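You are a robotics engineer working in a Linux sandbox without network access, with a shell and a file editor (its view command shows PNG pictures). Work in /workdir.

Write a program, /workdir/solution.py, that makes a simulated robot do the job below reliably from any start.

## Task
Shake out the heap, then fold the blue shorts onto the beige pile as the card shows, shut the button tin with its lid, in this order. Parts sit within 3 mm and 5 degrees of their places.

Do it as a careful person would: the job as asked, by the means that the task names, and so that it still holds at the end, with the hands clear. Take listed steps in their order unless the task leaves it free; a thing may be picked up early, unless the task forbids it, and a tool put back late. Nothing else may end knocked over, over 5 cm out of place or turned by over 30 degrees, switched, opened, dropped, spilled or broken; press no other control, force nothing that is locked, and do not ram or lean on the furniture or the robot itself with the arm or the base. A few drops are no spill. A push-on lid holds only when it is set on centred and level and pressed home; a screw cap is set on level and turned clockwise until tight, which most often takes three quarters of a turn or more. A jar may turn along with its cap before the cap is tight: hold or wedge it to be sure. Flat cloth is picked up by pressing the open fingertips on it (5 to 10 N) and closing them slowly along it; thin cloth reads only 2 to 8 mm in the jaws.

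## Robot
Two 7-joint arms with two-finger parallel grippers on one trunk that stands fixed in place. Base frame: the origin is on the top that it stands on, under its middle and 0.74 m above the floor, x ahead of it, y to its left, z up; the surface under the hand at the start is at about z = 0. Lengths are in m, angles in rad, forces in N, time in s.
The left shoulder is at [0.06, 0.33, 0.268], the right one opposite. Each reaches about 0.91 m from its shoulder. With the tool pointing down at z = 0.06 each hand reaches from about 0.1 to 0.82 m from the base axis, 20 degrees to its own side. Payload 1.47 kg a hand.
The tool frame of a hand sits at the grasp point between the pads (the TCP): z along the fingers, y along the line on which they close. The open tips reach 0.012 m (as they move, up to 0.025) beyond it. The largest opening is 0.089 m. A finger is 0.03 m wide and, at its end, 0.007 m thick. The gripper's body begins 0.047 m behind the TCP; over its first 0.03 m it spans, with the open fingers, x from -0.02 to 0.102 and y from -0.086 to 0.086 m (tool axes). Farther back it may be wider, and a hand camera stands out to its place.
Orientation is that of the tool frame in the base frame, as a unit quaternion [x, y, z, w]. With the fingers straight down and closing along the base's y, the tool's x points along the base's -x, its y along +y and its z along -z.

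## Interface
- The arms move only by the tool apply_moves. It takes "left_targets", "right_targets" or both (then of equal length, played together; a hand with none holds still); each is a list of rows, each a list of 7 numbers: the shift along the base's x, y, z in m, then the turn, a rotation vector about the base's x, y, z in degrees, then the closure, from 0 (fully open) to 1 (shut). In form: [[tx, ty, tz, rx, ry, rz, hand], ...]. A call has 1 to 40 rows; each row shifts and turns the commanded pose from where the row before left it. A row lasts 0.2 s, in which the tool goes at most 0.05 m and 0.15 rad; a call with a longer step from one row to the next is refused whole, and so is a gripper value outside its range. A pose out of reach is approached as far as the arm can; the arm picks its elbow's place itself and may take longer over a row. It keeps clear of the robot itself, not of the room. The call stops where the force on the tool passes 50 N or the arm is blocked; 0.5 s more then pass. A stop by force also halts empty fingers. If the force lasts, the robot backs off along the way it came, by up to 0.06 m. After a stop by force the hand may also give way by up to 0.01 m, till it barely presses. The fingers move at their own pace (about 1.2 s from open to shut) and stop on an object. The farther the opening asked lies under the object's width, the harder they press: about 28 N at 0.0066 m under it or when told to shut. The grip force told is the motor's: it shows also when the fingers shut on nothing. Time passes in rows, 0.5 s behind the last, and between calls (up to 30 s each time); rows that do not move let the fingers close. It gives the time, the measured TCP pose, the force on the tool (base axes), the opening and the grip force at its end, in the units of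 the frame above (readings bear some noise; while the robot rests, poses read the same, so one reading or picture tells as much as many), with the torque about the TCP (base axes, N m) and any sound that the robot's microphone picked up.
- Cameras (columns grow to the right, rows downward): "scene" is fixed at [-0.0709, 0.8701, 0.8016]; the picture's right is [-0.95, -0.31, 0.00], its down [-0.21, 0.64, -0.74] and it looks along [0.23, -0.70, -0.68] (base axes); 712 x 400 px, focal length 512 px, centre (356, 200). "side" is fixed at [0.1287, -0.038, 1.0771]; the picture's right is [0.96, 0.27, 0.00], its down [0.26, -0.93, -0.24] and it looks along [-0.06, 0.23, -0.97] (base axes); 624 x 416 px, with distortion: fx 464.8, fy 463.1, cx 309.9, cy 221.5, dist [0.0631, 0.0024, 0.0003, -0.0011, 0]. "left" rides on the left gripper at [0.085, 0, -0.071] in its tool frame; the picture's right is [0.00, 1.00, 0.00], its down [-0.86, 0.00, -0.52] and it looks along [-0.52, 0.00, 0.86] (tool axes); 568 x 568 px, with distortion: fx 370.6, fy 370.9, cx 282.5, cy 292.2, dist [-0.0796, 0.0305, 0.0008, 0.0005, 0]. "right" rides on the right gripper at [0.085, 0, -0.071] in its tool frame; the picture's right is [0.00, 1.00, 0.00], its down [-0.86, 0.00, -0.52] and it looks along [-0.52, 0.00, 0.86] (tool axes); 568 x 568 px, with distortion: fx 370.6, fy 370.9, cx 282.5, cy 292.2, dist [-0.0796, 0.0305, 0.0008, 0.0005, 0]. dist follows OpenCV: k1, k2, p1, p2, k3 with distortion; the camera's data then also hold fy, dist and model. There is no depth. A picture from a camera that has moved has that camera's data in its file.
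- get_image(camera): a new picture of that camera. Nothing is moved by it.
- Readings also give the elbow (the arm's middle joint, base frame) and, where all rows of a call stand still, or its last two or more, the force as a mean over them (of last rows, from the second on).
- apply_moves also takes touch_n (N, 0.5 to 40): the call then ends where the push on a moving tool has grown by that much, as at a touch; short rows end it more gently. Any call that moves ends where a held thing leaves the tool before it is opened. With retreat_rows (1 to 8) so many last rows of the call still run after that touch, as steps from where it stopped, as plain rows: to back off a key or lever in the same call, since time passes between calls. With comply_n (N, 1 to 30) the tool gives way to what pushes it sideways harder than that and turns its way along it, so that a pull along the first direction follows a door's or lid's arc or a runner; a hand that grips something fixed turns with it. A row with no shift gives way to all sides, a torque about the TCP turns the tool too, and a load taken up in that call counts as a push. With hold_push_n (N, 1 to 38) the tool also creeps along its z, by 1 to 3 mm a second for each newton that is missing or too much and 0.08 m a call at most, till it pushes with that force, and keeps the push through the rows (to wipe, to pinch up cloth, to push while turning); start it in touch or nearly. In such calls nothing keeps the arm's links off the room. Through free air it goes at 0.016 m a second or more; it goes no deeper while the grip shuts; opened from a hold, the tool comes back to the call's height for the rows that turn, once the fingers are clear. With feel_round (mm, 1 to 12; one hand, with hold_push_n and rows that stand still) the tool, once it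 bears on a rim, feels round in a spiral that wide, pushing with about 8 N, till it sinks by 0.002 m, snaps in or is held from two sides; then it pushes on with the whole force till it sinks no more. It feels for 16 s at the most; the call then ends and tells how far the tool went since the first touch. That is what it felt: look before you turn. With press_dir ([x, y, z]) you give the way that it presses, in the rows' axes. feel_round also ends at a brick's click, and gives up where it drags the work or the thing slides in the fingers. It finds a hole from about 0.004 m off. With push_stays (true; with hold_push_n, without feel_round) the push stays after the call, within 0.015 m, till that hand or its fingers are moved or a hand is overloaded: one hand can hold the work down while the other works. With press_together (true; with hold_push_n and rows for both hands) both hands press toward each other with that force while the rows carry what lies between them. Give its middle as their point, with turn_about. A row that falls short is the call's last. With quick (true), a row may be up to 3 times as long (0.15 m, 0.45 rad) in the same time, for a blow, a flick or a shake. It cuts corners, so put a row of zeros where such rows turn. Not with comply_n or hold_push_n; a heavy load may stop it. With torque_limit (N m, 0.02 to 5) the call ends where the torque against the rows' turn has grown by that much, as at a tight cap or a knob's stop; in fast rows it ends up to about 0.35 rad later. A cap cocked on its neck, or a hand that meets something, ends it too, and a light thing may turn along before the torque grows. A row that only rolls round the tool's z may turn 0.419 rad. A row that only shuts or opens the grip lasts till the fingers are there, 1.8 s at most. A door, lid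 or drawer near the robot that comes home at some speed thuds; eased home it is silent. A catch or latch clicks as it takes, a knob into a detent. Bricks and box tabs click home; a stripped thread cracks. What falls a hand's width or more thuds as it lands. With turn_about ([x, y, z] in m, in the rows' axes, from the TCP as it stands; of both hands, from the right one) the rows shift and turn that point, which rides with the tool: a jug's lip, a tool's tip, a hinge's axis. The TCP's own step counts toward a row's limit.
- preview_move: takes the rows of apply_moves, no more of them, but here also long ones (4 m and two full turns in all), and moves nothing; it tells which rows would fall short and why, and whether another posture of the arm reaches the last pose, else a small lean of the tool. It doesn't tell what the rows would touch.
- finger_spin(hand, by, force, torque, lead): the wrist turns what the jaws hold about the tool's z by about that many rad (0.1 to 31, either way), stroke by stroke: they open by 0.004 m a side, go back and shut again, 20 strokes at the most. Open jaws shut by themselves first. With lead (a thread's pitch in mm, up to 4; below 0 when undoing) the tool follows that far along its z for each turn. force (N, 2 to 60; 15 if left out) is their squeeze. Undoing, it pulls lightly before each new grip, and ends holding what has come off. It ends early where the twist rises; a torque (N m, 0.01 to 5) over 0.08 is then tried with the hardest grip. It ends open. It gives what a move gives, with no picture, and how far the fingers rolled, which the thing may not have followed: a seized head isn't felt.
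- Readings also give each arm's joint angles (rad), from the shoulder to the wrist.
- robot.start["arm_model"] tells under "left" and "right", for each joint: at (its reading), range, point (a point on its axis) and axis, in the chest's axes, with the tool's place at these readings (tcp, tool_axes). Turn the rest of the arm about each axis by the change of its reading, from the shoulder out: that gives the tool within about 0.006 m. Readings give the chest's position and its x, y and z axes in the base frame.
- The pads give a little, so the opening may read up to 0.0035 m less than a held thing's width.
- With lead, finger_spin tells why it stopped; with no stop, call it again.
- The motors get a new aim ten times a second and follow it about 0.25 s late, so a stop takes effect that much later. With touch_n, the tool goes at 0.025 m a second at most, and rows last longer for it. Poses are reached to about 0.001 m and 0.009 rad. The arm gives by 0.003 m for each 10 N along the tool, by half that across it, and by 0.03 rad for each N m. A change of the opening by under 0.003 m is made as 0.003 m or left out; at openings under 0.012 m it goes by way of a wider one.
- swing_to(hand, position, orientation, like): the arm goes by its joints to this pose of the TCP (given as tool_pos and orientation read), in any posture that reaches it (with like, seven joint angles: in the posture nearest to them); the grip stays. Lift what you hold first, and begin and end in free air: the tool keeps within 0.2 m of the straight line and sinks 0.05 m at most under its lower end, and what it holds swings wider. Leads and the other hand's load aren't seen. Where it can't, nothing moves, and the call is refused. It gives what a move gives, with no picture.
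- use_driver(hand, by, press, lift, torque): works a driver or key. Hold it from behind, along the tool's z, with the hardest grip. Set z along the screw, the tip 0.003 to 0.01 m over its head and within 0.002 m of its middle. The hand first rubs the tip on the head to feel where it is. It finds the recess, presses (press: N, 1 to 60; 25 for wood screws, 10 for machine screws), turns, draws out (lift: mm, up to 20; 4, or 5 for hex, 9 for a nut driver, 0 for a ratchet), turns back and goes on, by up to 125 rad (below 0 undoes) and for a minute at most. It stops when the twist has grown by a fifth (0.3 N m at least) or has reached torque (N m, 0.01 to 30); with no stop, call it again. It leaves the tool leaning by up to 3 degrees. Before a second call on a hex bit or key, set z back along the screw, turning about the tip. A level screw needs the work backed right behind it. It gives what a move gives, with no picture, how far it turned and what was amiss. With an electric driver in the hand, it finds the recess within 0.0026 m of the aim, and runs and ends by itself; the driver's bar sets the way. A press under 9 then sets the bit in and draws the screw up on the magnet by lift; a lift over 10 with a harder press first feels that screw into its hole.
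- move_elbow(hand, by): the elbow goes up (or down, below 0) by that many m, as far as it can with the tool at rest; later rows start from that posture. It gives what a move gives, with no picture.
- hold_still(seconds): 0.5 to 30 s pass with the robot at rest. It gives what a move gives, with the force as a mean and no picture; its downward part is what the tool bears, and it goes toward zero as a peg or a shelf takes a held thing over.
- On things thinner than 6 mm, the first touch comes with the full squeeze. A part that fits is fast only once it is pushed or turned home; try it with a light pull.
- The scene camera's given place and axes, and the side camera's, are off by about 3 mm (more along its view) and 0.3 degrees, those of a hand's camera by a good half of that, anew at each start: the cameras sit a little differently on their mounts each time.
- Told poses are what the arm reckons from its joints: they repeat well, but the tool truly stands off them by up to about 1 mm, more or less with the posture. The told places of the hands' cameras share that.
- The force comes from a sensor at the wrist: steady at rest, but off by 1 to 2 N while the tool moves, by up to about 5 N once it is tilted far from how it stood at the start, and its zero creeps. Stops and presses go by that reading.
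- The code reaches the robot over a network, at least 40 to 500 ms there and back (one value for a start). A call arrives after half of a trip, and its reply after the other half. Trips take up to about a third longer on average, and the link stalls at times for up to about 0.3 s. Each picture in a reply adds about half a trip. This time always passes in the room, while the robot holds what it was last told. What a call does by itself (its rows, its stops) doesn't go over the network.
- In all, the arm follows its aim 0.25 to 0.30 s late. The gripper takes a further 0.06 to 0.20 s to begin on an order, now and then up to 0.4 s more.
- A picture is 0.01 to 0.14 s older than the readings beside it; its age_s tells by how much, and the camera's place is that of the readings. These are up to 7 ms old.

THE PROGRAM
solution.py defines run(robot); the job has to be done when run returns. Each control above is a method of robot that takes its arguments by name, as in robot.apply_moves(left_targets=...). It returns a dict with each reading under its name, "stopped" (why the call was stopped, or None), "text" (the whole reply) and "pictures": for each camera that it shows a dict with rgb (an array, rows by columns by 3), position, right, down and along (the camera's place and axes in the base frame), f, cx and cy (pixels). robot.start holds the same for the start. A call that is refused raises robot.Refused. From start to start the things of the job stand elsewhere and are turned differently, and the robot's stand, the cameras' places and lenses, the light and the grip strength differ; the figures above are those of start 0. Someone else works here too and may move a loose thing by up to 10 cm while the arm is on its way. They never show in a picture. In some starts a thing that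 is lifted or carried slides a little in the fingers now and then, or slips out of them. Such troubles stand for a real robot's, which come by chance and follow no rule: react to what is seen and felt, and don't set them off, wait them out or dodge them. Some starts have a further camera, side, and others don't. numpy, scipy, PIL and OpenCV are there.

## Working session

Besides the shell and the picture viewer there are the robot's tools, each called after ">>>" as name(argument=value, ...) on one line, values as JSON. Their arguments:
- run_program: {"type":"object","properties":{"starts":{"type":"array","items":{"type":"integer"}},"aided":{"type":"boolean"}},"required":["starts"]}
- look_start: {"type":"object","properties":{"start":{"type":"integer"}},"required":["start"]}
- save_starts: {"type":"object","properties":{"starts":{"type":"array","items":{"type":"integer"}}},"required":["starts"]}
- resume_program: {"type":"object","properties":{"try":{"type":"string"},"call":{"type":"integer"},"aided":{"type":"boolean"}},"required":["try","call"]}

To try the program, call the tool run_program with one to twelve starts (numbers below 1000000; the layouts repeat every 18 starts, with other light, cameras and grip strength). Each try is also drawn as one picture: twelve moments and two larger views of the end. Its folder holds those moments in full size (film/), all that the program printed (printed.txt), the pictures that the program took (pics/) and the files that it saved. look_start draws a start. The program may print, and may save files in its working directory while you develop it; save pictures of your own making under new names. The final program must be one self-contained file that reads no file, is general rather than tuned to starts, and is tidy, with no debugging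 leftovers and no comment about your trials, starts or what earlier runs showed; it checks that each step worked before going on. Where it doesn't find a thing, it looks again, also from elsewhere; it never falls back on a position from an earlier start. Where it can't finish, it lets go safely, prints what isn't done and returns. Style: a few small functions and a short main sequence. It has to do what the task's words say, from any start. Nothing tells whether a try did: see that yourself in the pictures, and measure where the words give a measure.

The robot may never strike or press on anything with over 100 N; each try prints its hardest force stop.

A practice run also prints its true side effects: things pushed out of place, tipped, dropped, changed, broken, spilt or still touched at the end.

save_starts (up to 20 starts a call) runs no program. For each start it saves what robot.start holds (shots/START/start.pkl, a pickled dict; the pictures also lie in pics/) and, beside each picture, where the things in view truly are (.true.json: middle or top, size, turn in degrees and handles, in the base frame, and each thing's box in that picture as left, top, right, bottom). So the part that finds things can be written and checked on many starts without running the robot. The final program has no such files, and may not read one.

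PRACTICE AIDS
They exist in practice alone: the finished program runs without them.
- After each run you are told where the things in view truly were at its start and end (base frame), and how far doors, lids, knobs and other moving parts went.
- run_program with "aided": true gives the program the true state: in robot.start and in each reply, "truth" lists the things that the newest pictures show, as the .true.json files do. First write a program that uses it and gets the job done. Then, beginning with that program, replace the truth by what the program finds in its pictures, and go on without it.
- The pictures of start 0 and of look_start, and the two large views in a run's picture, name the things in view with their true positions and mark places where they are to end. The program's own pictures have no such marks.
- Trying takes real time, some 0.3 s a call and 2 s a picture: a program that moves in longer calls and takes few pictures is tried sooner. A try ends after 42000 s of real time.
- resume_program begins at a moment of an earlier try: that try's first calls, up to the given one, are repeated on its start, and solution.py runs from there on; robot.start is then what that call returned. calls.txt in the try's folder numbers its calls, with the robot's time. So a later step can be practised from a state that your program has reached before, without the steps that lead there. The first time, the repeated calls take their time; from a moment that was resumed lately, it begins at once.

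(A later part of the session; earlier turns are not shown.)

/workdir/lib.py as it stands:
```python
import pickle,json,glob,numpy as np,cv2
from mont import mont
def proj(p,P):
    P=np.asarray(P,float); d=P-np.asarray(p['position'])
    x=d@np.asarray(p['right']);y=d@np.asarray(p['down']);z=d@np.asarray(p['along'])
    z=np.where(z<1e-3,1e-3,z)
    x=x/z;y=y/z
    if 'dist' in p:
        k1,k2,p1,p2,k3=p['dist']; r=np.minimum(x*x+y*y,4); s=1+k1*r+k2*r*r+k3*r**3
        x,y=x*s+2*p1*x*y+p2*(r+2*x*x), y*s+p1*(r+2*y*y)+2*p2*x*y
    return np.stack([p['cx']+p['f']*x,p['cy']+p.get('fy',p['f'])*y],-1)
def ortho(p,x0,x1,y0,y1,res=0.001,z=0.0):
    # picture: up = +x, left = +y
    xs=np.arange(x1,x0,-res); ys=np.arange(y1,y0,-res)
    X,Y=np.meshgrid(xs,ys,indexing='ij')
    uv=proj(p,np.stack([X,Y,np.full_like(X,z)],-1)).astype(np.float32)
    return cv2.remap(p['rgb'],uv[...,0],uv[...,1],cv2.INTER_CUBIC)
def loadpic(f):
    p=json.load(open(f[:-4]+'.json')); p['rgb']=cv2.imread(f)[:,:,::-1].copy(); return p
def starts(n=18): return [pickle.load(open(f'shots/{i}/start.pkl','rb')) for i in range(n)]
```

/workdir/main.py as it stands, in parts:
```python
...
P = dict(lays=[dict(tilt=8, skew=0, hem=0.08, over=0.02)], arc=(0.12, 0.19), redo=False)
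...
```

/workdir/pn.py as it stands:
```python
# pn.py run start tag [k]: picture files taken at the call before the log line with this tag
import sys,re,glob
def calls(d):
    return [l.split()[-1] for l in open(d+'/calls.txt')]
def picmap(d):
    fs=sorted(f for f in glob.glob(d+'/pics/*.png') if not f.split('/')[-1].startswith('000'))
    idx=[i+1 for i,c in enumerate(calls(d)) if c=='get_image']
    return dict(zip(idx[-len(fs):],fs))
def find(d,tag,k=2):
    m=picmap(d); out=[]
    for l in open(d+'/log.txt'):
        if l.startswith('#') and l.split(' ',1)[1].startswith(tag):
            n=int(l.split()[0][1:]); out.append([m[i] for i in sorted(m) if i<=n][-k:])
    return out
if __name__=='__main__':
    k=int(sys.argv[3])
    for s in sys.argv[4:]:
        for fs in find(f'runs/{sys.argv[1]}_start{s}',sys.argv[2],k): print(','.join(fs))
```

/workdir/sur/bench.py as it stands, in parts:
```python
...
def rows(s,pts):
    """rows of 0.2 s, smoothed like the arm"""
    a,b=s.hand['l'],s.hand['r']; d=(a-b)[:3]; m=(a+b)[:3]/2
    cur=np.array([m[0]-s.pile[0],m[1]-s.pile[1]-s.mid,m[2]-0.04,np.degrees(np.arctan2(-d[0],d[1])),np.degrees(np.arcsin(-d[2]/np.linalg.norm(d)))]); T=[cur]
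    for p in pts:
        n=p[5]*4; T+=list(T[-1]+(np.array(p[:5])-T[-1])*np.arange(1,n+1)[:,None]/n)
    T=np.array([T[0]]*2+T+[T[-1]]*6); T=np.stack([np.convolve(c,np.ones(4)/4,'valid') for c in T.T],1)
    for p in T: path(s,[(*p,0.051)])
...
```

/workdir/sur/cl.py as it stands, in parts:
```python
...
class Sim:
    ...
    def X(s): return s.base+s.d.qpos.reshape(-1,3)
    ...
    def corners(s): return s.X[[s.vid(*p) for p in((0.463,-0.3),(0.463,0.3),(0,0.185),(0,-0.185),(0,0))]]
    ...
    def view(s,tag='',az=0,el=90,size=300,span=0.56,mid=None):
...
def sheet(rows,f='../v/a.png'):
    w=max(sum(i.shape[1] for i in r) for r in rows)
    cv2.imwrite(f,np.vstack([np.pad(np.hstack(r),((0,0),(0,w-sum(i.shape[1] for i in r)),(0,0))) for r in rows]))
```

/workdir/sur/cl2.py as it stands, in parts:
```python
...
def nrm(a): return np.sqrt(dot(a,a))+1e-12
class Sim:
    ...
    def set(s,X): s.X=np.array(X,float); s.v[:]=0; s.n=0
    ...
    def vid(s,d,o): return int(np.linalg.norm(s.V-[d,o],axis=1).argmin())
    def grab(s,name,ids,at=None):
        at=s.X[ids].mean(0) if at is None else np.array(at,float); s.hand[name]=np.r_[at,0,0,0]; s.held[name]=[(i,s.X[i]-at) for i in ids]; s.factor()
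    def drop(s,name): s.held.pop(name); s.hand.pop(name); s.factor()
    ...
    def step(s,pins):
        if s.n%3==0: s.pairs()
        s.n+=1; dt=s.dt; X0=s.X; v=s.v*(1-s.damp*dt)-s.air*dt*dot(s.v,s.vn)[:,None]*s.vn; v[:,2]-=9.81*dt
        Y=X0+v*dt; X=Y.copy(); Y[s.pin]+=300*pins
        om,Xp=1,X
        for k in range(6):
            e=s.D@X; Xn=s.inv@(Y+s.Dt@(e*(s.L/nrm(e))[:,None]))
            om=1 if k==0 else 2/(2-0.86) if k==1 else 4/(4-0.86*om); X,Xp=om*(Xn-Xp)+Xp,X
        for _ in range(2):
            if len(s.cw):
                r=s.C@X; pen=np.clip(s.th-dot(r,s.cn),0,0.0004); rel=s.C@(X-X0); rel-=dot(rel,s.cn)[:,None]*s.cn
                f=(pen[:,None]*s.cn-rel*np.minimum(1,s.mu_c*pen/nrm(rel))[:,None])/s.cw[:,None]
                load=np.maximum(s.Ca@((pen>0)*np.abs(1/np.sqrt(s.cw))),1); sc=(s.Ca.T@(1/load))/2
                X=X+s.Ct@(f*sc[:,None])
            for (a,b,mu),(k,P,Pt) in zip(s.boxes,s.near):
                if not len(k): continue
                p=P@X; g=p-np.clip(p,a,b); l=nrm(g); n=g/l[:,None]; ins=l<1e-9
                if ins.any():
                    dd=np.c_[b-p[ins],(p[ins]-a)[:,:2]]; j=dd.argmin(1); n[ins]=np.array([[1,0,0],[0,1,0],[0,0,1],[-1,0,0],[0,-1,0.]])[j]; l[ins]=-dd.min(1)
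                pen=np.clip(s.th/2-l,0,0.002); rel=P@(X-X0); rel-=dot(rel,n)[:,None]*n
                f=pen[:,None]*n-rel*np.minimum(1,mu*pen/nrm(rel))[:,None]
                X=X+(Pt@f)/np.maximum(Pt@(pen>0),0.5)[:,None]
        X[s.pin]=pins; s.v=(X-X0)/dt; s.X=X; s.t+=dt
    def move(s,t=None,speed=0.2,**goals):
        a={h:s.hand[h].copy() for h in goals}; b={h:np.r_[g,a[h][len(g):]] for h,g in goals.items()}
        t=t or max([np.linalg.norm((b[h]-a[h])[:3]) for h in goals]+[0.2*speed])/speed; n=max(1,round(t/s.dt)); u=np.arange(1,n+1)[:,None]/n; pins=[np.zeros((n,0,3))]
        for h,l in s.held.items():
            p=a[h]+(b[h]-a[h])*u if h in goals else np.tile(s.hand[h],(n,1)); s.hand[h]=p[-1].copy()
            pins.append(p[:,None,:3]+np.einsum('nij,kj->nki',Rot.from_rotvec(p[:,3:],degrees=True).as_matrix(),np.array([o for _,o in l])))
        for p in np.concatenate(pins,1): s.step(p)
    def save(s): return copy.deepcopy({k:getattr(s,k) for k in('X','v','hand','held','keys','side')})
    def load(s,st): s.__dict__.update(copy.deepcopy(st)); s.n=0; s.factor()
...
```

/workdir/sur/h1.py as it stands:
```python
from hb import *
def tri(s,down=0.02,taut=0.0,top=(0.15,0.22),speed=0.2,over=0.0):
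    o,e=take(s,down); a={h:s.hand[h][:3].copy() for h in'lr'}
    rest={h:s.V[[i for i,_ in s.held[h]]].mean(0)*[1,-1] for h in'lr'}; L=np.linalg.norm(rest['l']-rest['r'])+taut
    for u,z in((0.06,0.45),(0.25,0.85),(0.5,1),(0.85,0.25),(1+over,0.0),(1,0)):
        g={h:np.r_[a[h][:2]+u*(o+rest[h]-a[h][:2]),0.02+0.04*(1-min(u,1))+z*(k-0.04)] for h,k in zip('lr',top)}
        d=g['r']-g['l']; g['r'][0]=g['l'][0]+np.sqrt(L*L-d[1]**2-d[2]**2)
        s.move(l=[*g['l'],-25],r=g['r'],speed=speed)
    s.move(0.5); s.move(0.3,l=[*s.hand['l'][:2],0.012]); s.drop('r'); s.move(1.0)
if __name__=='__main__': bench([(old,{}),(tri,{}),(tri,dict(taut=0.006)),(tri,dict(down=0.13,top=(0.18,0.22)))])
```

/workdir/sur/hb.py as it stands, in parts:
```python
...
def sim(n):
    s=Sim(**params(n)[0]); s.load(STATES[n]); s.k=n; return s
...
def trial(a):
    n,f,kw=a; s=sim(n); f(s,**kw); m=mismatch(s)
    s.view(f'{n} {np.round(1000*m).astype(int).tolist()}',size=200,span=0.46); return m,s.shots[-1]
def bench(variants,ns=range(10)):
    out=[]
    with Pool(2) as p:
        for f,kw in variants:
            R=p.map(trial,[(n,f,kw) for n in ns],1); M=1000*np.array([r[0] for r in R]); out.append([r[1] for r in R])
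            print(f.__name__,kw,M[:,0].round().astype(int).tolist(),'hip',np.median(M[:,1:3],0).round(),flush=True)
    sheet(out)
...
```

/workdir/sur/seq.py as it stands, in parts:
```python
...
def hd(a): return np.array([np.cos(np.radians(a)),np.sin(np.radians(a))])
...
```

View /workdir/v/a.png

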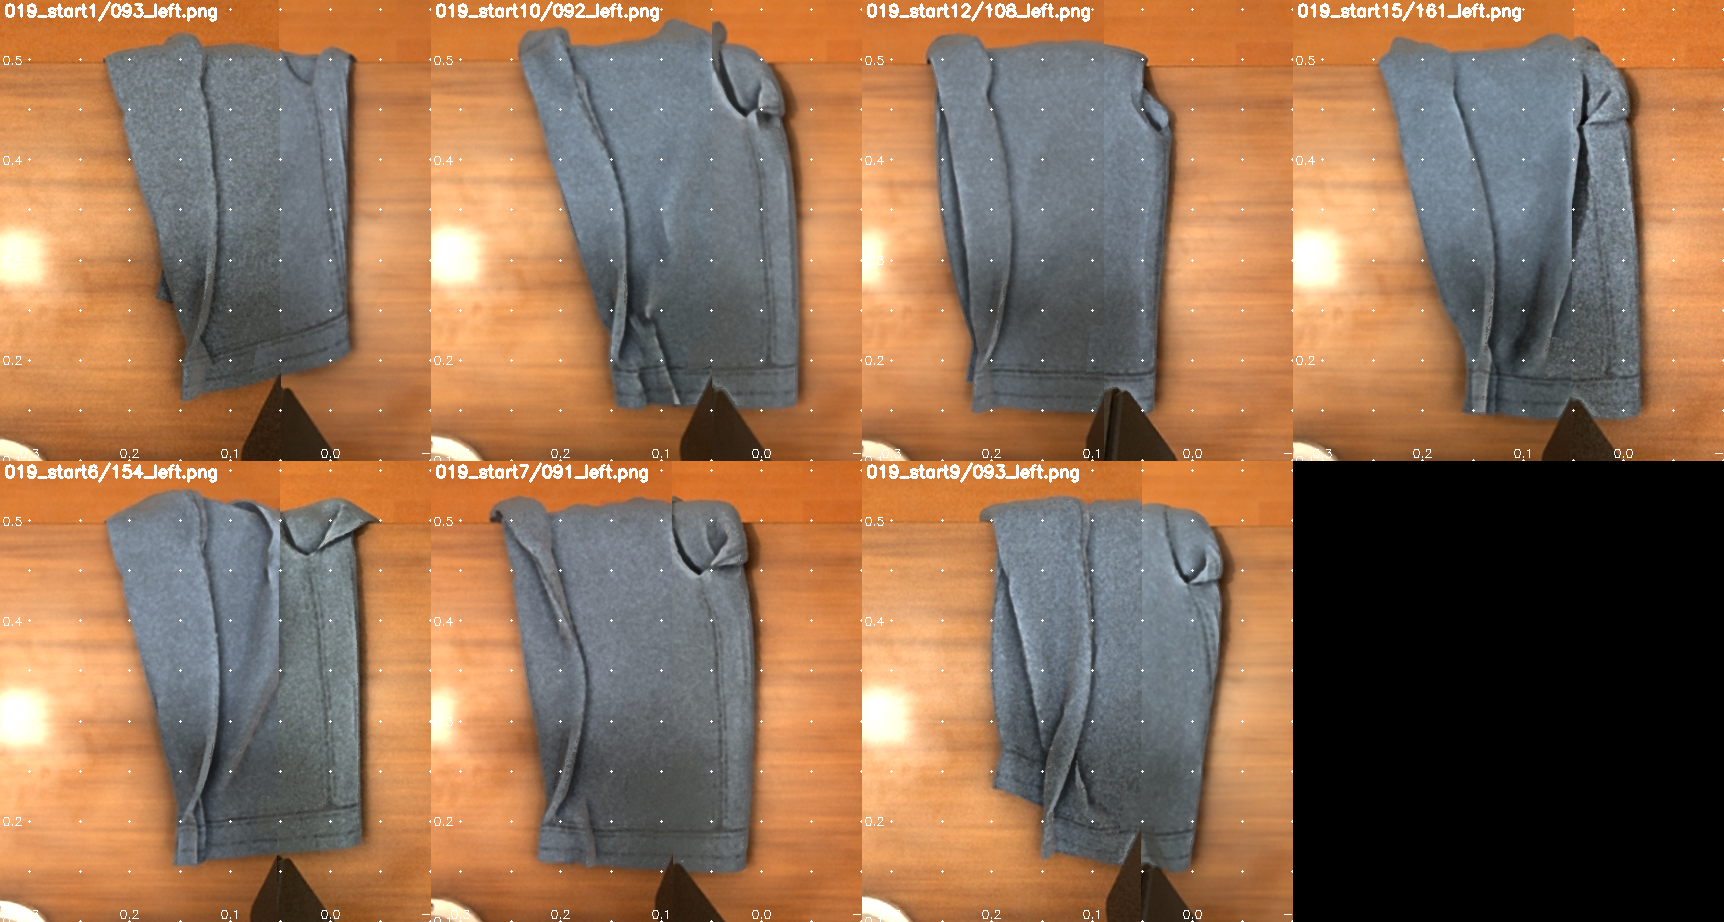

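```bash
cd /workdir; awk '/^def fold_legs/,/^def doubled_shorts/' old/main018.py; grep -h "^#.* open origin" runs/018_start{0,1,11,17,2,4,8,9}/log.txt | cut -c1-60; python3 dual.py 0.1,0.56,-0.1,0.36 0.001 4 $(python3 pn.py 018 doubled 2 0 1 11 17 2 4 8 9)
```

```text
def fold_legs(arms, pile, y):
    """Lay the right half on the left one, by its waist corner and its hip."""
    cloth = survey(arms, pile, y)
    shorts = open_shorts(cloth)
    if not shorts:
        raise Trouble("the shorts do not lie open")
    local = shorts.local(GRID[cloth])
    downs = {"right": min(0.255, TABLE_EDGE - 0.03 - shorts.at(0, -0.27)[0]), "left": 0.025}
    edges = {h: (edge_at(local, down, -1), edge_at(local, down, 1)) for h, down in downs.items()}
    grips = {h: Grip(shorts.at(downs[h], edges[h][0] + 0.008), shorts.angle, 0.04) for h in downs}
    for h, grip in grips.items():
        arms.swing(h, [*grip.at, 0.14], grip.yaw, [0, 0], FULL)
    pinch(arms, pile, grips)

    def swept(turn, rise=0.0, out=0.0):
        legs = {}
        for h, (source, target) in edges.items():
            middle, radius = (source + target) / 2, (target - source) / 2 - 0.025
            z = TIPS + 0.02 + PILE_TOP * (1 - turn / 180) + P["lift1"] * np.sin(np.radians(turn)) + rise
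            legs[h] = dict(at=[*shorts.at(downs[h], middle - radius * np.cos(np.radians(turn)) + out), z],
                           lean=[0, -25 * SIDE[h] * min(turn / 90, 1)])
        return legs

    arms.carry(HANDS, *[swept(turn) for turn in (25, 55, 90, 125, 155, 180)])
    note("leg held", arms=arms)
    arms.move({h: dict(gap=0.04) for h in HANDS}, {**swept(180, 0.015, P["brush"]), "speed": 0.02}, swept(180, 0.09, P["brush"] + 0.02))
    arms.move({"right": dict(at=[0.45, y - 0.1, 0.25]), "speed": 0.08})


def doubled_shorts(cloth):
#56 open origin [0.2,0.077] angle -8.2 fit=0.970886119408109
#60 open origin [0.193,0.077] angle -9.7 fit=0.9629362214199
#58 open origin [0.24,-0.03] angle -7.9 fit=0.97165207673682
#62 open origin [0.237,-0.022] angle -8.8 fit=0.979848207275
#42 open origin [0.187,-0.012] angle -0.3 fit=0.955587102007
#46 open origin [0.184,-0.009] angle 0.0 fit=0.9440968304441
#42 open origin [0.193,-0.024] angle -2.3 fit=0.958244552890
#46 open origin [0.193,-0.025] angle -2.3 fit=0.952346495761
#94 open origin [0.189,-0.033] angle -0.3 fit=0.979438993100
#98 open origin [0.185,-0.028] angle -1.6 fit=0.966766843723
#42 open origin [0.171,-0.065] angle 1.0 fit=0.9573762646978
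#46 open origin [0.167,-0.064] angle 0.3 fit=0.9368240930869
#42 open origin [0.177,-0.07] angle 1.6 fit=0.95872994288822
#46 open origin [0.175,-0.068] angle 1.6 fit=0.9606710480802
#42 open origin [0.201,-0.075] angle -2.3 fit=0.939985637588
#46 open origin [0.195,-0.072] angle -3.7 fit=0.924891604929
```

View /workdir/v/a.png

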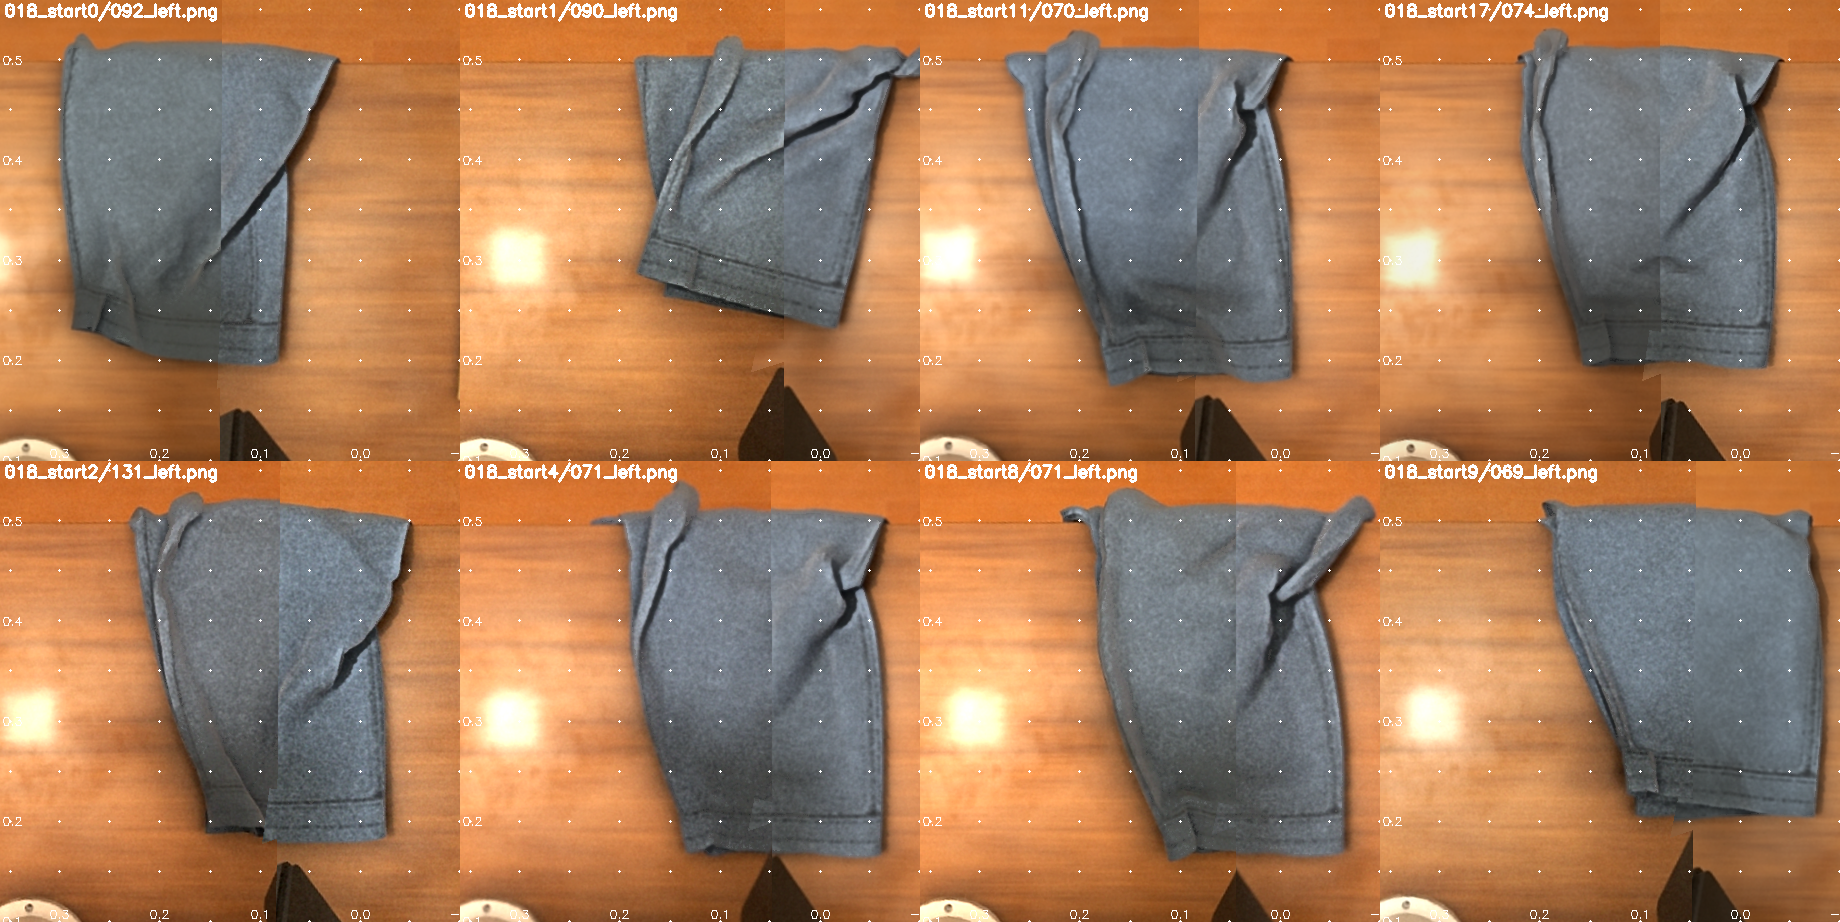

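```bash
cd /workdir/sur; sed -n '/def corners/,$p' cl.py; cat > patch.py <<'E'
import re
s=open('cl2.py').read()
s=s.replace("""            for (a,b,mu),(k,P,Pt) in zip(s.boxes,s.near):
                if not len(k): continue""","""            for nb,((a,b,mu),(k,P,Pt)) in enumerate(zip(s.boxes,s.near)):
                if not len(k): continue""")
s=s.replace("pen=np.clip(s.th/2-l,0,0.002); rel=P@(X-X0); rel-=","pen=np.clip(s.th/2-l,0,0.002); rel=P@(X-X0)-(s.fv*dt if nb>3 else 0); rel-=")
s=s.replace("    def save(s)","""    def fingers(s,path,speed=0.1,gap=0.055,size=(0.012,0.03),mu=0.8):
        \"\"\"two fingertips, apart along x, moved along a path of tip positions\"\"\"
        path=np.array(path,float); pins=s.X[s.pin].copy(); base=s.boxes[:4]; s.n=0
        for a,b in zip(path,path[1:]):
            n=max(1,round(np.linalg.norm(b-a)/speed/s.dt)); s.fv=(b-a)/n/s.dt
            for u in np.arange(1,n+1)/n:
                p=a+(b-a)*u; w=np.array([size[0]/2,size[1]/2,0])
                s.boxes=base+[(p+[g*gap/2,0,0]-w,p+[g*gap/2,0,0.08]+w,mu) for g in(-1,1)]; s.step(pins)
        s.boxes=base; s.n=0
    def save(s)""")
open('cl2.py','w').write(s)
E
python3 patch.py
cat > h2.py <<'E'
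from h1 import *
def mk(n):
    s=sim(n); tri(s); return s.save()
if __name__=='__main__':
    with Pool(2) as p: pickle.dump(p.map(mk,range(10),1),open('tri.pk','wb'))
E
cat > h3.py <<'E'
from hb import *
TRI=pickle.load(open('tri.pk','rb'))
def plough(s,z=0.0085,x=0.455,to=0.0,gap=0.055):
    s.load(TRI[s.k])
    if not z: return
    b=s.X[(s.V[:,1]>0)&(abs(s.X[:,0]-x)<0.02)&(s.X[:,2]>-0.005)]; e=b[:,1].max()
    s.fingers([[x,e-0.14,0.04],[x,e-0.14,z],[x,e+to,z],[x,e+to+0.02,0.05]],gap=gap); s.move(0.6)
if __name__=='__main__': bench([(plough,dict(z=0)),(plough,{}),(plough,dict(z=0.011,to=0.02)),(plough,dict(z=0.011,to=0.02,x=0.42,gap=0.07))])
E
export OMP_NUM_THREADS=1 OPENBLAS_NUM_THREADS=1; time python3 h2.py; time python3 h3.py
```

```text
    def corners(s): return s.X[[s.vid(*p) for p in((0.463,-0.3),(0.463,0.3),(0,0.185),(0,-0.185),(0,0))]]
    def tell(s,tag): print(f'{tag:10s}',' | '.join('%4d %4d %4d'%tuple(np.round(p*1000)) for p in s.corners()),flush=True)
    def save(s): return dict(q=s.d.qpos.copy(),v=s.d.qvel.copy(),hand=copy.deepcopy(s.hand),held={h:[(k,o,int(s.m.eq_obj1id[s.eq[k]])) for k,o in l] for h,l in s.held.items()})
    def load(s,st):
        s.d.qpos[:]=st['q']; s.d.qvel[:]=st['v']; s.hand=copy.deepcopy(st['hand']); s.d.eq_active[s.eq]=0; s.held={}
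        for h,l in st['held'].items():
            s.held[h]=[(k,o) for k,o,_ in l]
            for k,o,b in l: s.m.eq_obj1id[s.eq[k]]=b; s.d.eq_active[s.eq[k]]=1
        s.move(0.004,**{h:p for h,p in s.hand.items()})
    def view(s,tag='',az=0,el=90,size=300,span=0.56,mid=None):
        X=s.X; a,e=np.radians([az,el]); fw=np.array([np.cos(a)*np.cos(e),np.sin(a)*np.cos(e),-np.sin(e)]); rt=np.array([np.sin(a),-np.cos(a),0]); dn=np.cross(fw,rt)
        mid=(X.min(0)+X.max(0))/2 if mid is None else np.array(mid); P=lambda X:np.stack([(X-mid)@rt,(X-mid)@dn],-1)/span*size+size/2
        im=np.full((size,size,3),40,np.uint8); poly=lambda p,c:cv2.fillPoly(im,[np.round(P(np.array(p))).astype(np.int32)],c)
        poly([[-.3,-.65,0],[.497,-.65,0],[.497,.7,0],[-.3,.7,0]],(60,100,150))
        poly(np.c_[s.pile+[[0,0],[0,0.19],[0.04,0.19],[0.075,0.205],[0.075,0.30],[0.24,0.29],[0.27,0.278],[0.27,0]],np.full(8,0.04)],(120,160,170))
        U=P(X); Z=(X-mid)@fw; zb=np.full((size,size),9.); L=-fw+0.6*rt-0.5*dn; L/=np.linalg.norm(L)
        for t in s.T:
            u=U[t]; lo=np.clip(np.floor(u.min(0)).astype(int),0,size); hi=np.clip(np.ceil(u.max(0)).astype(int)+1,0,size)
            M=np.array([u[1]-u[0],u[2]-u[0]])
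            if (hi<=lo).any() or abs(np.linalg.det(M))<1e-6: continue
            G=np.stack(np.meshgrid(np.arange(lo[0],hi[0]),np.arange(lo[1],hi[1])),-1); w=(G-u[0])@np.linalg.inv(M); z=Z[t[0]]+w@(Z[t[1:]]-Z[t[0]])
            sl=np.s_[lo[1]:hi[1],lo[0]:hi[0]]; k=(w.min(-1)>=-1e-6)&(w.sum(-1)<=1+1e-6)&(z<zb[sl])
            n=np.cross(X[t[1]]-X[t[0]],X[t[2]]-X[t[0]]); n/=np.linalg.norm(n); f=n@fw<0; n=n if f else -n
            c=np.array([[(235,170,120),(150,215,130)],[(210,130,190),(110,200,235)]][int(s.V[t,1].sum()<0)][int(not f)])*(0.35+0.65*max(n@L,0))*(0.75 if s.V[t,0].max()<0.04 else 1)
            im[sl][k]=c; zb[sl][k]=z[k]
        g=abs(cv2.Laplacian(zb,cv2.CV_64F)); im[g>0.004]//=2
        for p in s.hand.values(): cv2.circle(im,tuple(P(p[:3]).astype(int).tolist()),3,(0,0,255),-1)
        cv2.putText(im,tag,(3,12),0,0.42,(255,255,255)); s.shots.append(im)
def sheet(rows,f='../v/a.png'):
    w=max(sum(i.shape[1] for i in r) for r in rows)
    cv2.imwrite(f,np.vstack([np.pad(np.hstack(r),((0,0),(0,w-sum(i.shape[1] for i in r)),(0,0))) for r in rows]))
plough {'z': 0} [49, 66, 66, 72, 85, 71, 65, 73, 72, 71] hip [ -4. -63.]
plough {} [71, 66, 66, 77, 89, 72, 66, 72, 79, 70] hip [ -6. -64.]
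plough {'z': 0.011, 'to': 0.02} [66, 67, 66, 72, 89, 72, 63, 72, 76, 71] hip [ -5. -63.]
plough {'z': 0.011, 'to': 0.02, 'x': 0.42, 'gap': 0.07} [62, 70, 66, 68, 87, 71, 23, 73, 73, 37] hip [-15. -37.]
real	0m15.514s
user	0m28.370s
sys	0m0.161s

real	0m32.481s
user	1m3.343s
sys	0m0.107s
```

View /workdir/v/a.png

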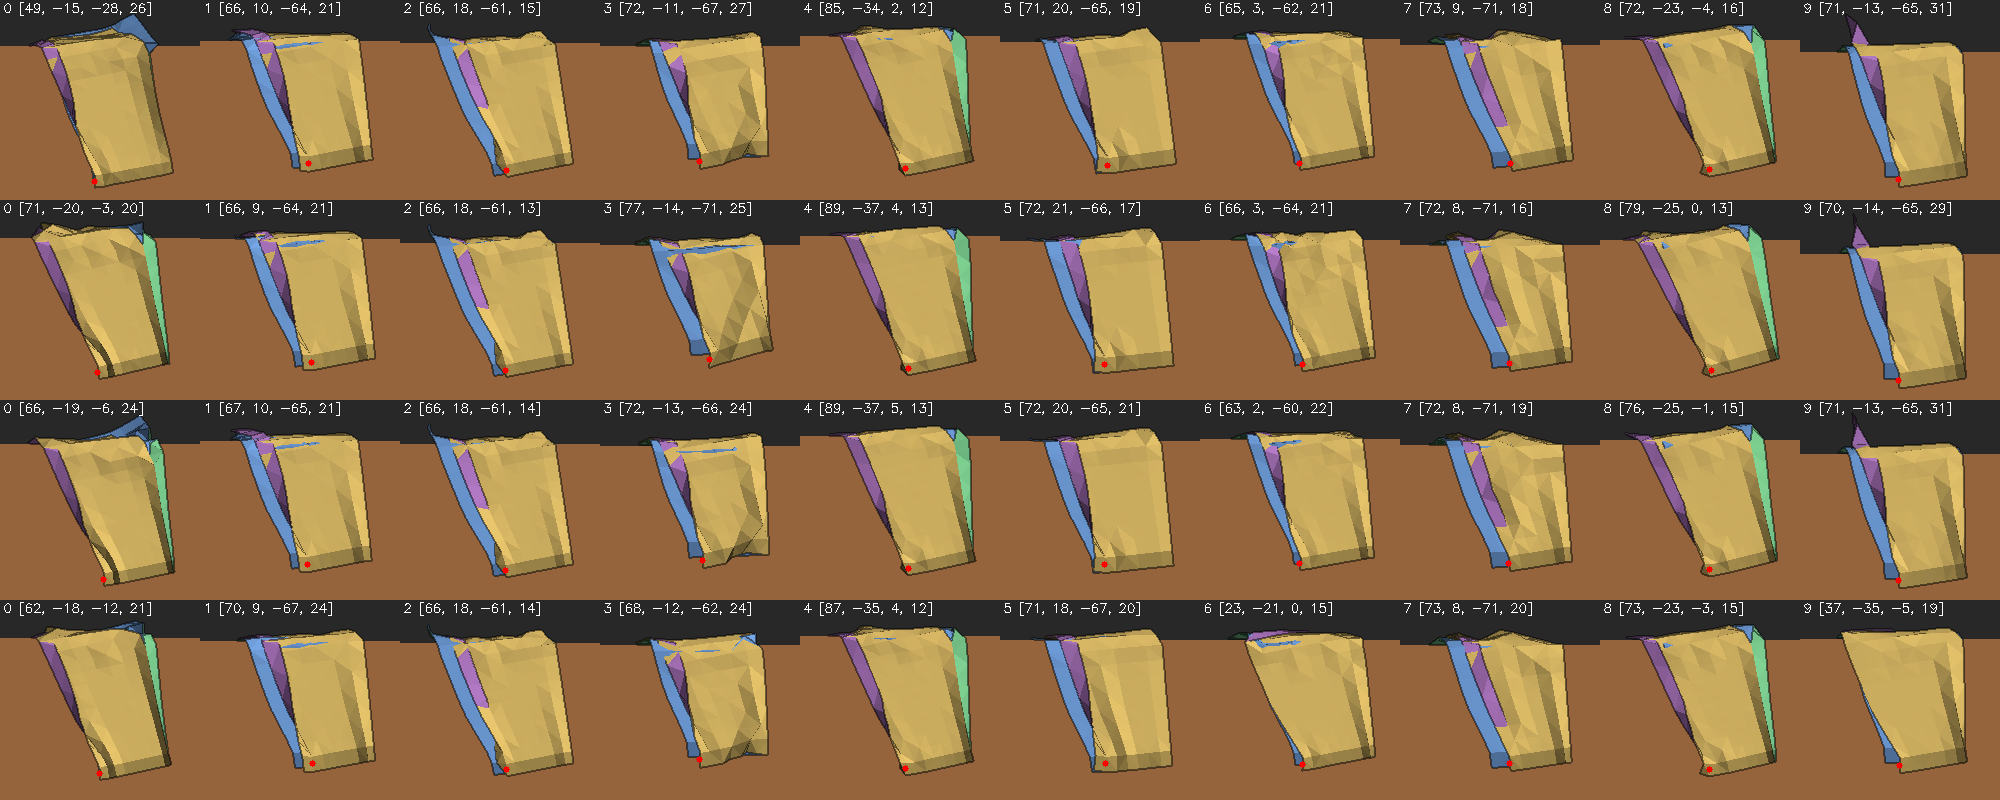

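```bash
cd /workdir/sur; cat > h4.py <<'E'
from hb import *
def keep(s,pts):
    ids=list({s.vid(*p) for p in pts}); s.drop('r'); s.grab('r',ids)
def tri2(s,hem=None,inn=0,taut=0.0,top=(0.15,0.22),speed=0.2,way=((0.06,0.45),(0.25,0.85),(0.5,1),(0.85,0.25),(1,0))):
    if hem: keep(s,hem)
    c=s.corners(); o=(c[2]+c[3])[:2]/2
    s.grab('l',list({s.vid(0.006,-0.185+inn),s.vid(0.034,-0.185+inn)}))
    a={h:s.hand[h][:3].copy() for h in'lr'}
    rest={h:s.V[[i for i,_ in s.held[h]]].mean(0)*[1,-1] for h in'lr'}; L=np.linalg.norm(rest['l']-rest['r'])+taut
    for u,z in way:
        g={h:np.r_[a[h][:2]+u*(o+rest[h]-a[h][:2]),0.02+0.04*(1-min(u,1))+z*(k-0.04)] for h,k in zip('lr',top)}
        d=g['r']-g['l']; g['r'][0]=g['l'][0]+np.sqrt(L*L-d[1]**2-d[2]**2)
        s.move(l=[*g['l'],-25],r=g['r'],speed=speed)
    s.move(0.5); s.move(0.3,l=[*s.hand['l'][:2],0.012]); s.drop('r'); s.move(1.0)
def wh(s,shift=0.0,down=0.24,rad=0.95,out=0.0,speed=0.2,sh=0):
    if shift:
        s.grab('a',[s.vid(0,0.15),s.vid(0,-0.15)]); s.drop('r'); s.move(0.7,a=[s.corners()[4,0]*0+0.185+shift,*s.hand['a'][1:3]]); s.move(0.5); s.drop('a')
    else: s.drop('r'); s.move(0.8)
    c=s.corners(); o=(c[2]+c[3])[:2]/2
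    s.grab('l',list({s.vid(0.006,-0.185),s.vid(0.034,-0.185)})); s.grab('r',list({s.vid(down-0.014,-0.27),s.vid(down+0.014,-0.27)}))
    rest={h:s.V[[i for i,_ in s.held[h]]].mean(0)*[1,-1] for h in'lr'}
    for t in(25,50,70,90,110,130,150,165,180):
        c,n=np.cos(np.radians(t)),np.sin(np.radians(t))
        s.move(speed=speed,**{h:[o[0]+rest[h][0]+out*n,o[1]-c*rest[h][1]*(0.98 if t>90 else 0.95),0.015+0.045*max(1-t/70,0)+rad*n*rest[h][1]] for h in'lr'})
        if t==150 and sh:
            for _ in range(2): s.move(0.2,r=s.hand['r'][:3]+[0,0,-sh]); s.move(0.2,r=s.hand['r'][:3]+[0,0,sh])
    s.move(0.5); s.move(0.3,l=[*s.hand['l'][:2],0.012]); s.drop('r'); s.move(1.0)
if __name__=='__main__': bench([(tri2,dict(hem=[(0.463,-0.3)])),(tri2,dict(hem=[(0.463,-0.3),(0.432,-0.295)],taut=-0.01)),(wh,dict(rad=0.6)),(wh,{}),(wh,dict(shift=0.06,down=0.21)),(wh,dict(shift=0.06,down=0.21,out=0.03,rad=0.85))])
E
export OMP_NUM_THREADS=1 OPENBLAS_NUM_THREADS=1; time python3 h4.py
```

```text
tri2 {'hem': [(0.463, -0.3)]} [30, 16, 16, 10, 57, 31, 16, 7, 61, 30] hip [-16.   7.]
tri2 {'hem': [(0.463, -0.3), (0.432, -0.295)], 'taut': -0.01} [42, 12, 22, 7, 71, 9, 19, 23, 10, 8] hip [-11.   3.]
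wh {'rad': 0.6} [76, 104, 64, 70, 72, 116, 85, 74, 133, 68] hip [-26. -48.]
wh {} [68, 116, 114, 104, 82, 125, 102, 85, 73, 118] hip [-39. -42.]
wh {'shift': 0.06, 'down': 0.21} [134, 106, 160, 169, 112, 154, 99, 73, 67, 83] hip [-23. -11.]
wh {'shift': 0.06, 'down': 0.21, 'out': 0.03, 'rad': 0.85} [99, 158, 62, 263, 91, 150, 96, 151, 118, 121] hip [-16. -12.]
real	1m22.096s
user	2m40.884s
sys	0m0.150s
```

View /workdir/v/a.png

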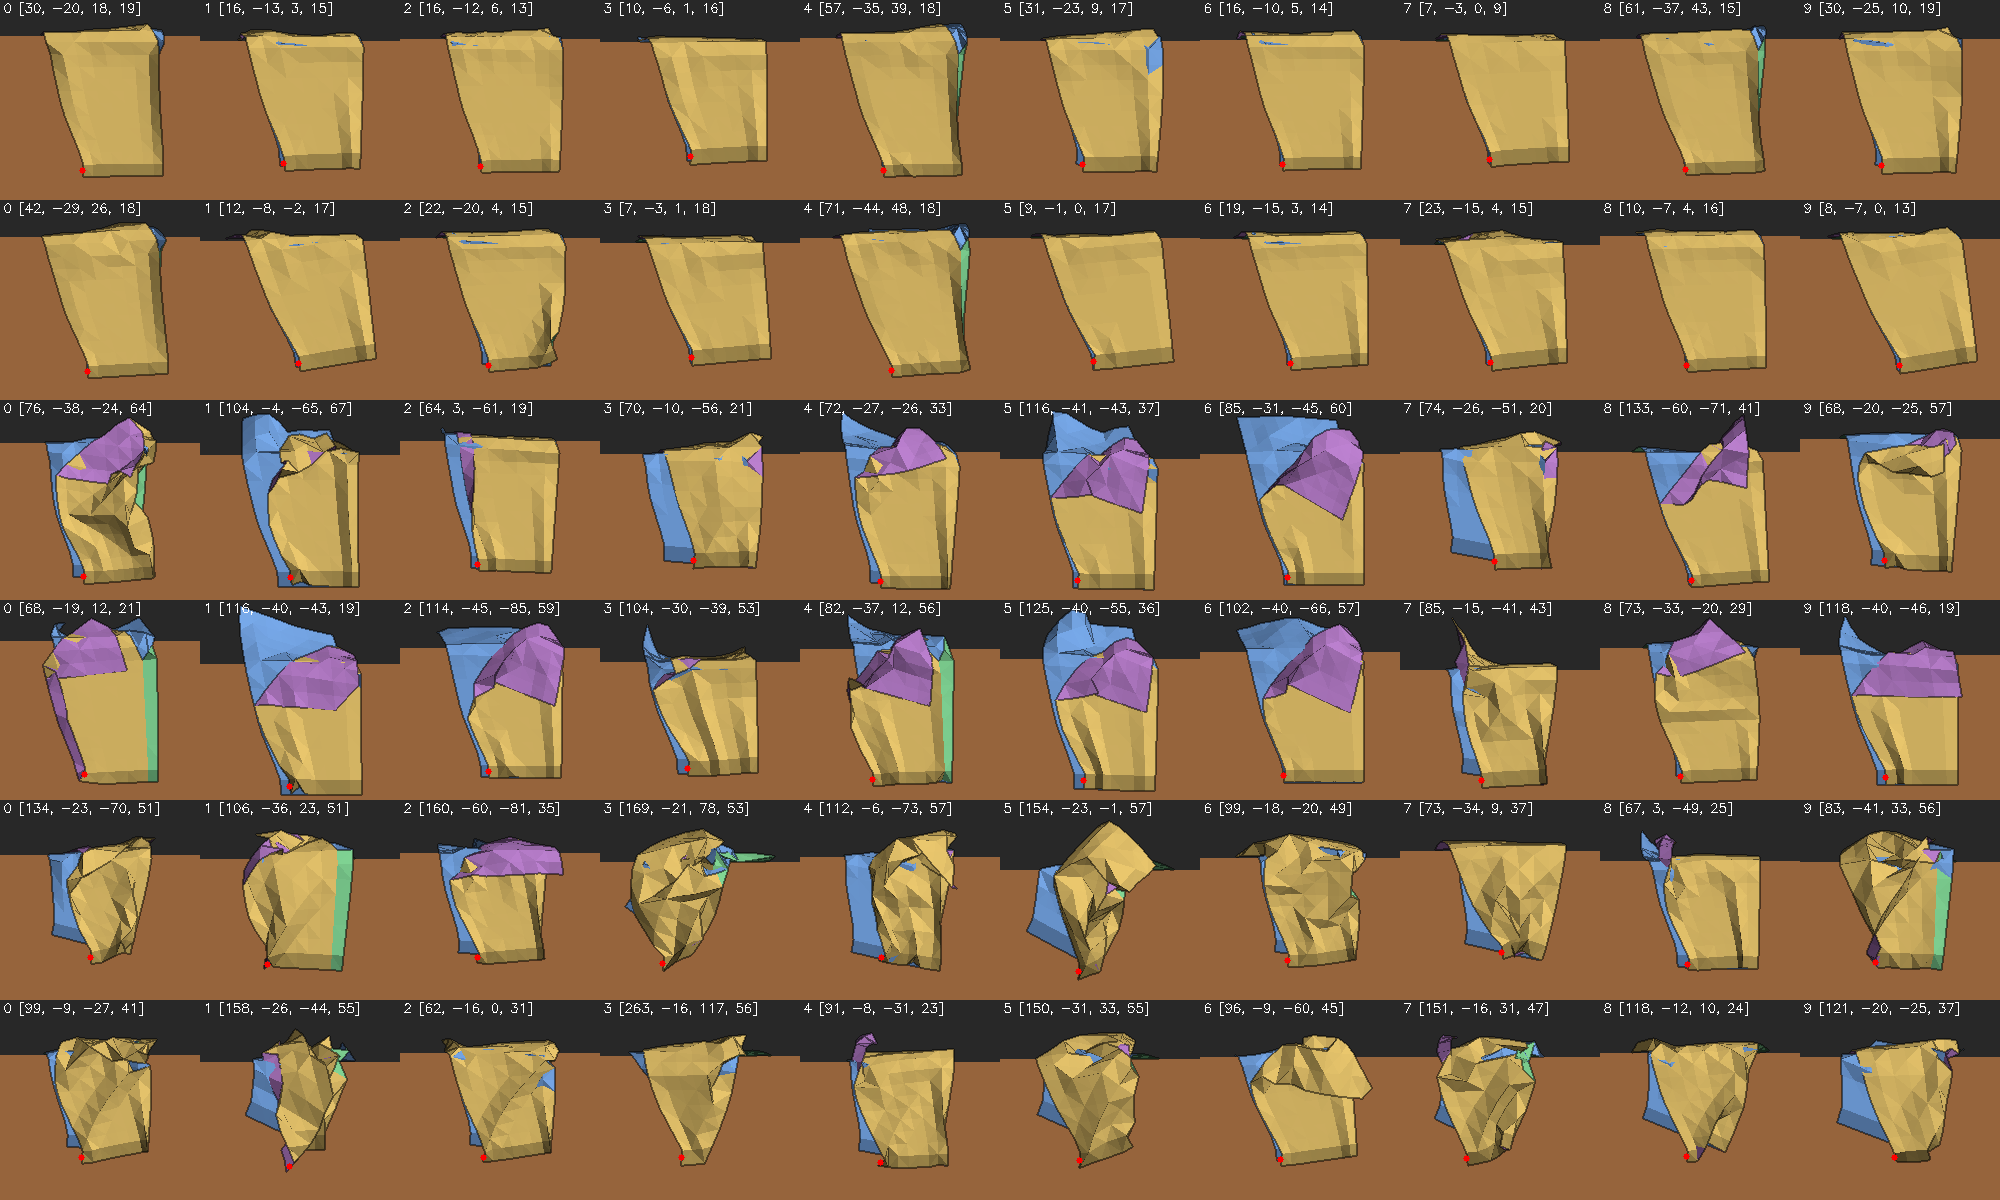

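```bash
cd /workdir/sur; cat > g.py <<'E'
"""H-fold with grips as the real hands have them"""
from seq import *
import os
def params(n):
    r=np.random.default_rng(200+n)
    return dict(Lg=0.012+0.007*((n*7)%12)/11,mu_c=r.uniform(0.3,0.6),mu_t=0.35,air=r.uniform(0.3,2.5),h=[0.024,0.027,0.031][n%3],dt=0.003,pile=(0.19,r.uniform(-0.53,-0.42))),r
def R(yaw=0,lx=0,ly=0): return (Rot.from_rotvec([ly,-lx,0],degrees=True)*Rot.from_euler('z',yaw,degrees=True)).as_rotvec(degrees=True)
def pose(s,name,ids,offs,t=0.3):
    """bring the held vertices to these offsets in the hand"""
    old=np.array([o for _,o in s.held[name]])
    for u in np.linspace(0.1,1,10):
        s.held[name]=list(zip(ids,old+(offs-old)*u)); s.move(t/10)
def make(a):
    n,depth=a; k,r=params(n); s=Sim(**k); x,y=r.uniform(0.165,0.2),r.uniform(-0.05,0.02)
    X=np.c_[x+s.V[:,0],y+s.V[:,1],np.full(s.N,0.003)]; X[:,2]+=np.clip((s.pile[1]+0.40-X[:,1])/0.06,0,1)*0.04
    s.set(X); c=s.V[s.vid(0.463,-0.3)]; d=hd(135+r.uniform(-8,8)); e=np.array([-d[1],d[0]]); D=(s.V-c)@d; E=(s.V-c)@e
    ids=[int(i) for i in np.flatnonzero((abs(D-depth)<0.017)&(abs(E)<0.045))]
    s.grab('r',ids,[*(c+depth*d+[x,y]),0.043]); s.grab('a',[s.vid(0,0.1),s.vid(0,-0.1)])
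    # hand frame at yaw 0: the diagonal along -x, the cloth upright
    sign=1 if n%4<2 else -1; M=Rot.from_euler('x',90*sign,degrees=True)*Rot.from_euler('z',45,degrees=True)
    s.move(0.8,r=[x+0.42,y-0.285,0.06,*(Rot.from_euler('z',-90,degrees=True)*M).as_rotvec(degrees=True)])
    s.held['r']=[(i,M.apply(o)) for i,o in s.held['r']]; s.hand['r'][3:]=R(-90)
    s.move(0.8); s.drop('a'); s.move(0.2); return s.save()
def load(n,depth):
    f=f'g{depth}.pk'; s=Sim(**params(n)[0]); s.load(pickle.load(open(f,'rb'))[n]); s.k=n; return s
def take(s,cols):
    """pinch across the edge: the outer columns stand up in the pads"""
    c=s.corners(); o=(c[2]+c[3])[:2]/2; rows=np.unique(s.V[:,0])[:2] if s.h>0.03 else np.unique(s.V[:,0])[:2]; ids=[]; offs=[]
    for d in rows:
        line=np.flatnonzero((s.V[:,0]==d)&(s.V[:,1]<0)); line=line[np.argsort(s.V[line,1])][:cols]; w=s.V[line[-1],1]-s.V[line,1]
        ids+=[int(i) for i in line]; offs+=[[d-rows.mean(),-0.002*(q>0),min(q,2*w[cols//2]-q) if cols>2 else q] for q in w]
    inner=[ids[cols-1],ids[-1]]; s.grab('l',ids,s.X[inner].mean(0)); pose(s,'l',ids,np.array(offs)); return o,s.V[inner].mean(0)*[1,-1]
def mismatch(s):
    top=np.flatnonzero(s.V[:,1]<-1e-6); m=cKDTree(s.V).query(s.V[top]*[1,-1])[1]; d=s.X[top]-s.X[m]; line=abs(s.V[top,0]-0.25)<0.04
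    hip=line&(s.V[top,1]<-0.24)
    return np.r_[nrm(d)[line].max(),d[hip].mean(0)[:2],s.X[top][line,2].max()]
def trial(a):
    n,f,kw=a; kw=dict(kw); s=load(n,kw.pop('depth',0.025)); f(s,**kw); m=mismatch(s)
    s.view(f'{n} {np.round(1000*m).astype(int).tolist()}'.replace(', ',','),size=160,span=0.46); return m,s.shots[-1]
def bench(variants,ns=range(12)):
    out=[]
    with Pool(2) as p:
        for f,kw in variants:
            Z=p.map(trial,[(n,f,kw) for n in ns],1); M=1000*np.array([r[0] for r in Z]); out.append([r[1] for r in Z])
            print(f.__name__,kw,M[:,0].round().astype(int).tolist(),'hip',np.median(M[:,1:3],0).round(),flush=True)
    sheet(out)
def taut(s):
    """largest strain-free distance between the hands, with their present orientations"""
    P={h:(np.array([i for i,_ in s.held[h]]),Rot.from_rotvec(s.hand[h][3:],degrees=True).apply([o for _,o in s.held[h]])) for h in'lr'}
    u=s.hand['r'][:3]-s.hand['l'][:3]; u/=np.linalg.norm(u)
    return (np.linalg.norm(s.V[P['l'][0]][:,None]-s.V[P['r'][0]],axis=2)+(P['l'][1]@u)[:,None]-P['r'][1]@u).min()
WAY=((0.06,0.45),(0.25,0.85),(0.5,1),(0.85,0.25),(1,0))
def tri(s,cols=2,slack=0.0,top=(0.15,0.22),speed=0.2,yaw=(-90,-90),lx=0,ly=(0,0),roll=-25,way=WAY,short=0.0):
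    o,end=take(s,cols); s.move(0.4,r=[*s.hand['r'][:3],*R(yaw[0],lx,ly[0])])
    a={h:s.hand[h][:3].copy() for h in'lr'}; rest={'l':end-[0,short],'r':np.array([0.44,0.285-short])}
    for u,z in way:
        g={h:np.r_[a[h][:2]+u*(o+rest[h]-a[h][:2]),0.02+0.04*(1-min(u,1))+z*(k-0.04)] for h,k in zip('lr',top)}
        q={'l':R(0,0,roll*min(1,3*u+0.3)),'r':R(yaw[0]+u*(yaw[1]-yaw[0]),lx,ly[0]+u*(ly[1]-ly[0]))}
        keep=copy.deepcopy(s.hand); s.hand={h:np.r_[g[h],q[h]] for h in'lr'}; L=taut(s)-slack; s.hand=keep
        d=g['r']-g['l']; g['r'][0]=g['l'][0]+np.sqrt(L*L-d[1]**2-d[2]**2)
        s.move(speed=speed,**{h:[*g[h],*q[h]] for h in'lr'})
    s.move(0.5); s.move(0.3,l=[*s.hand['l'][:2],0.008]); s.drop('r'); s.move(1.0)
if __name__=='__main__':
    with Pool(2) as p:
        for d in(0.025,0.01): pickle.dump(p.map(make,[(n,d) for n in range(12)],1),open(f'g{d}.pk','wb'))
E
cat > g1.py <<'E'
from g import *
bench([(tri,{}),(tri,dict(cols=3)),(tri,dict(slack=0.015)),(tri,dict(yaw=(-45,-45))),(tri,dict(yaw=(0,0))),(tri,dict(yaw=(-45,45))),(tri,dict(depth=0.01))])
E
export OMP_NUM_THREADS=1 OPENBLAS_NUM_THREADS=1; time python3 g.py; time python3 g1.py
```

```text
tri {} [68, 133, 20, 62, 69, 30, 70, 52, 71, 65, 103, 18] hip [-15.  -3.]
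tri {'cols': 3} [64, 115, 87, 60, 97, 59, 71, 75, 70, 67, 71, 97] hip [-14. -45.]
tri {'slack': 0.015} [63, 110, 47, 61, 71, 29, 73, 54, 58, 64, 23, 17] hip [-12.  -5.]
tri {'yaw': (-45, -45)} [68, 45, 21, 61, 63, 36, 66, 113, 53, 63, 53, 18] hip [-11. -29.]
tri {'yaw': (0, 0)} [60, 45, 15, 20, 72, 48, 50, 52, 79, 63, 54, 18] hip [-12.  -6.]
tri {'yaw': (-45, 45)} [62, 28, 16, 9, 66, 52, 39, 17, 80, 61, 15, 17] hip [-12.  -1.]
tri {'depth': 0.01} [26, 37, 48, 14, 34, 88, 26, 10, 22, 39, 12, 61] hip [-9.  4.]
real	0m12.156s
user	0m22.857s
sys	0m0.099s

real	2m32.351s
user	4m50.373s
sys	0m0.169s
```

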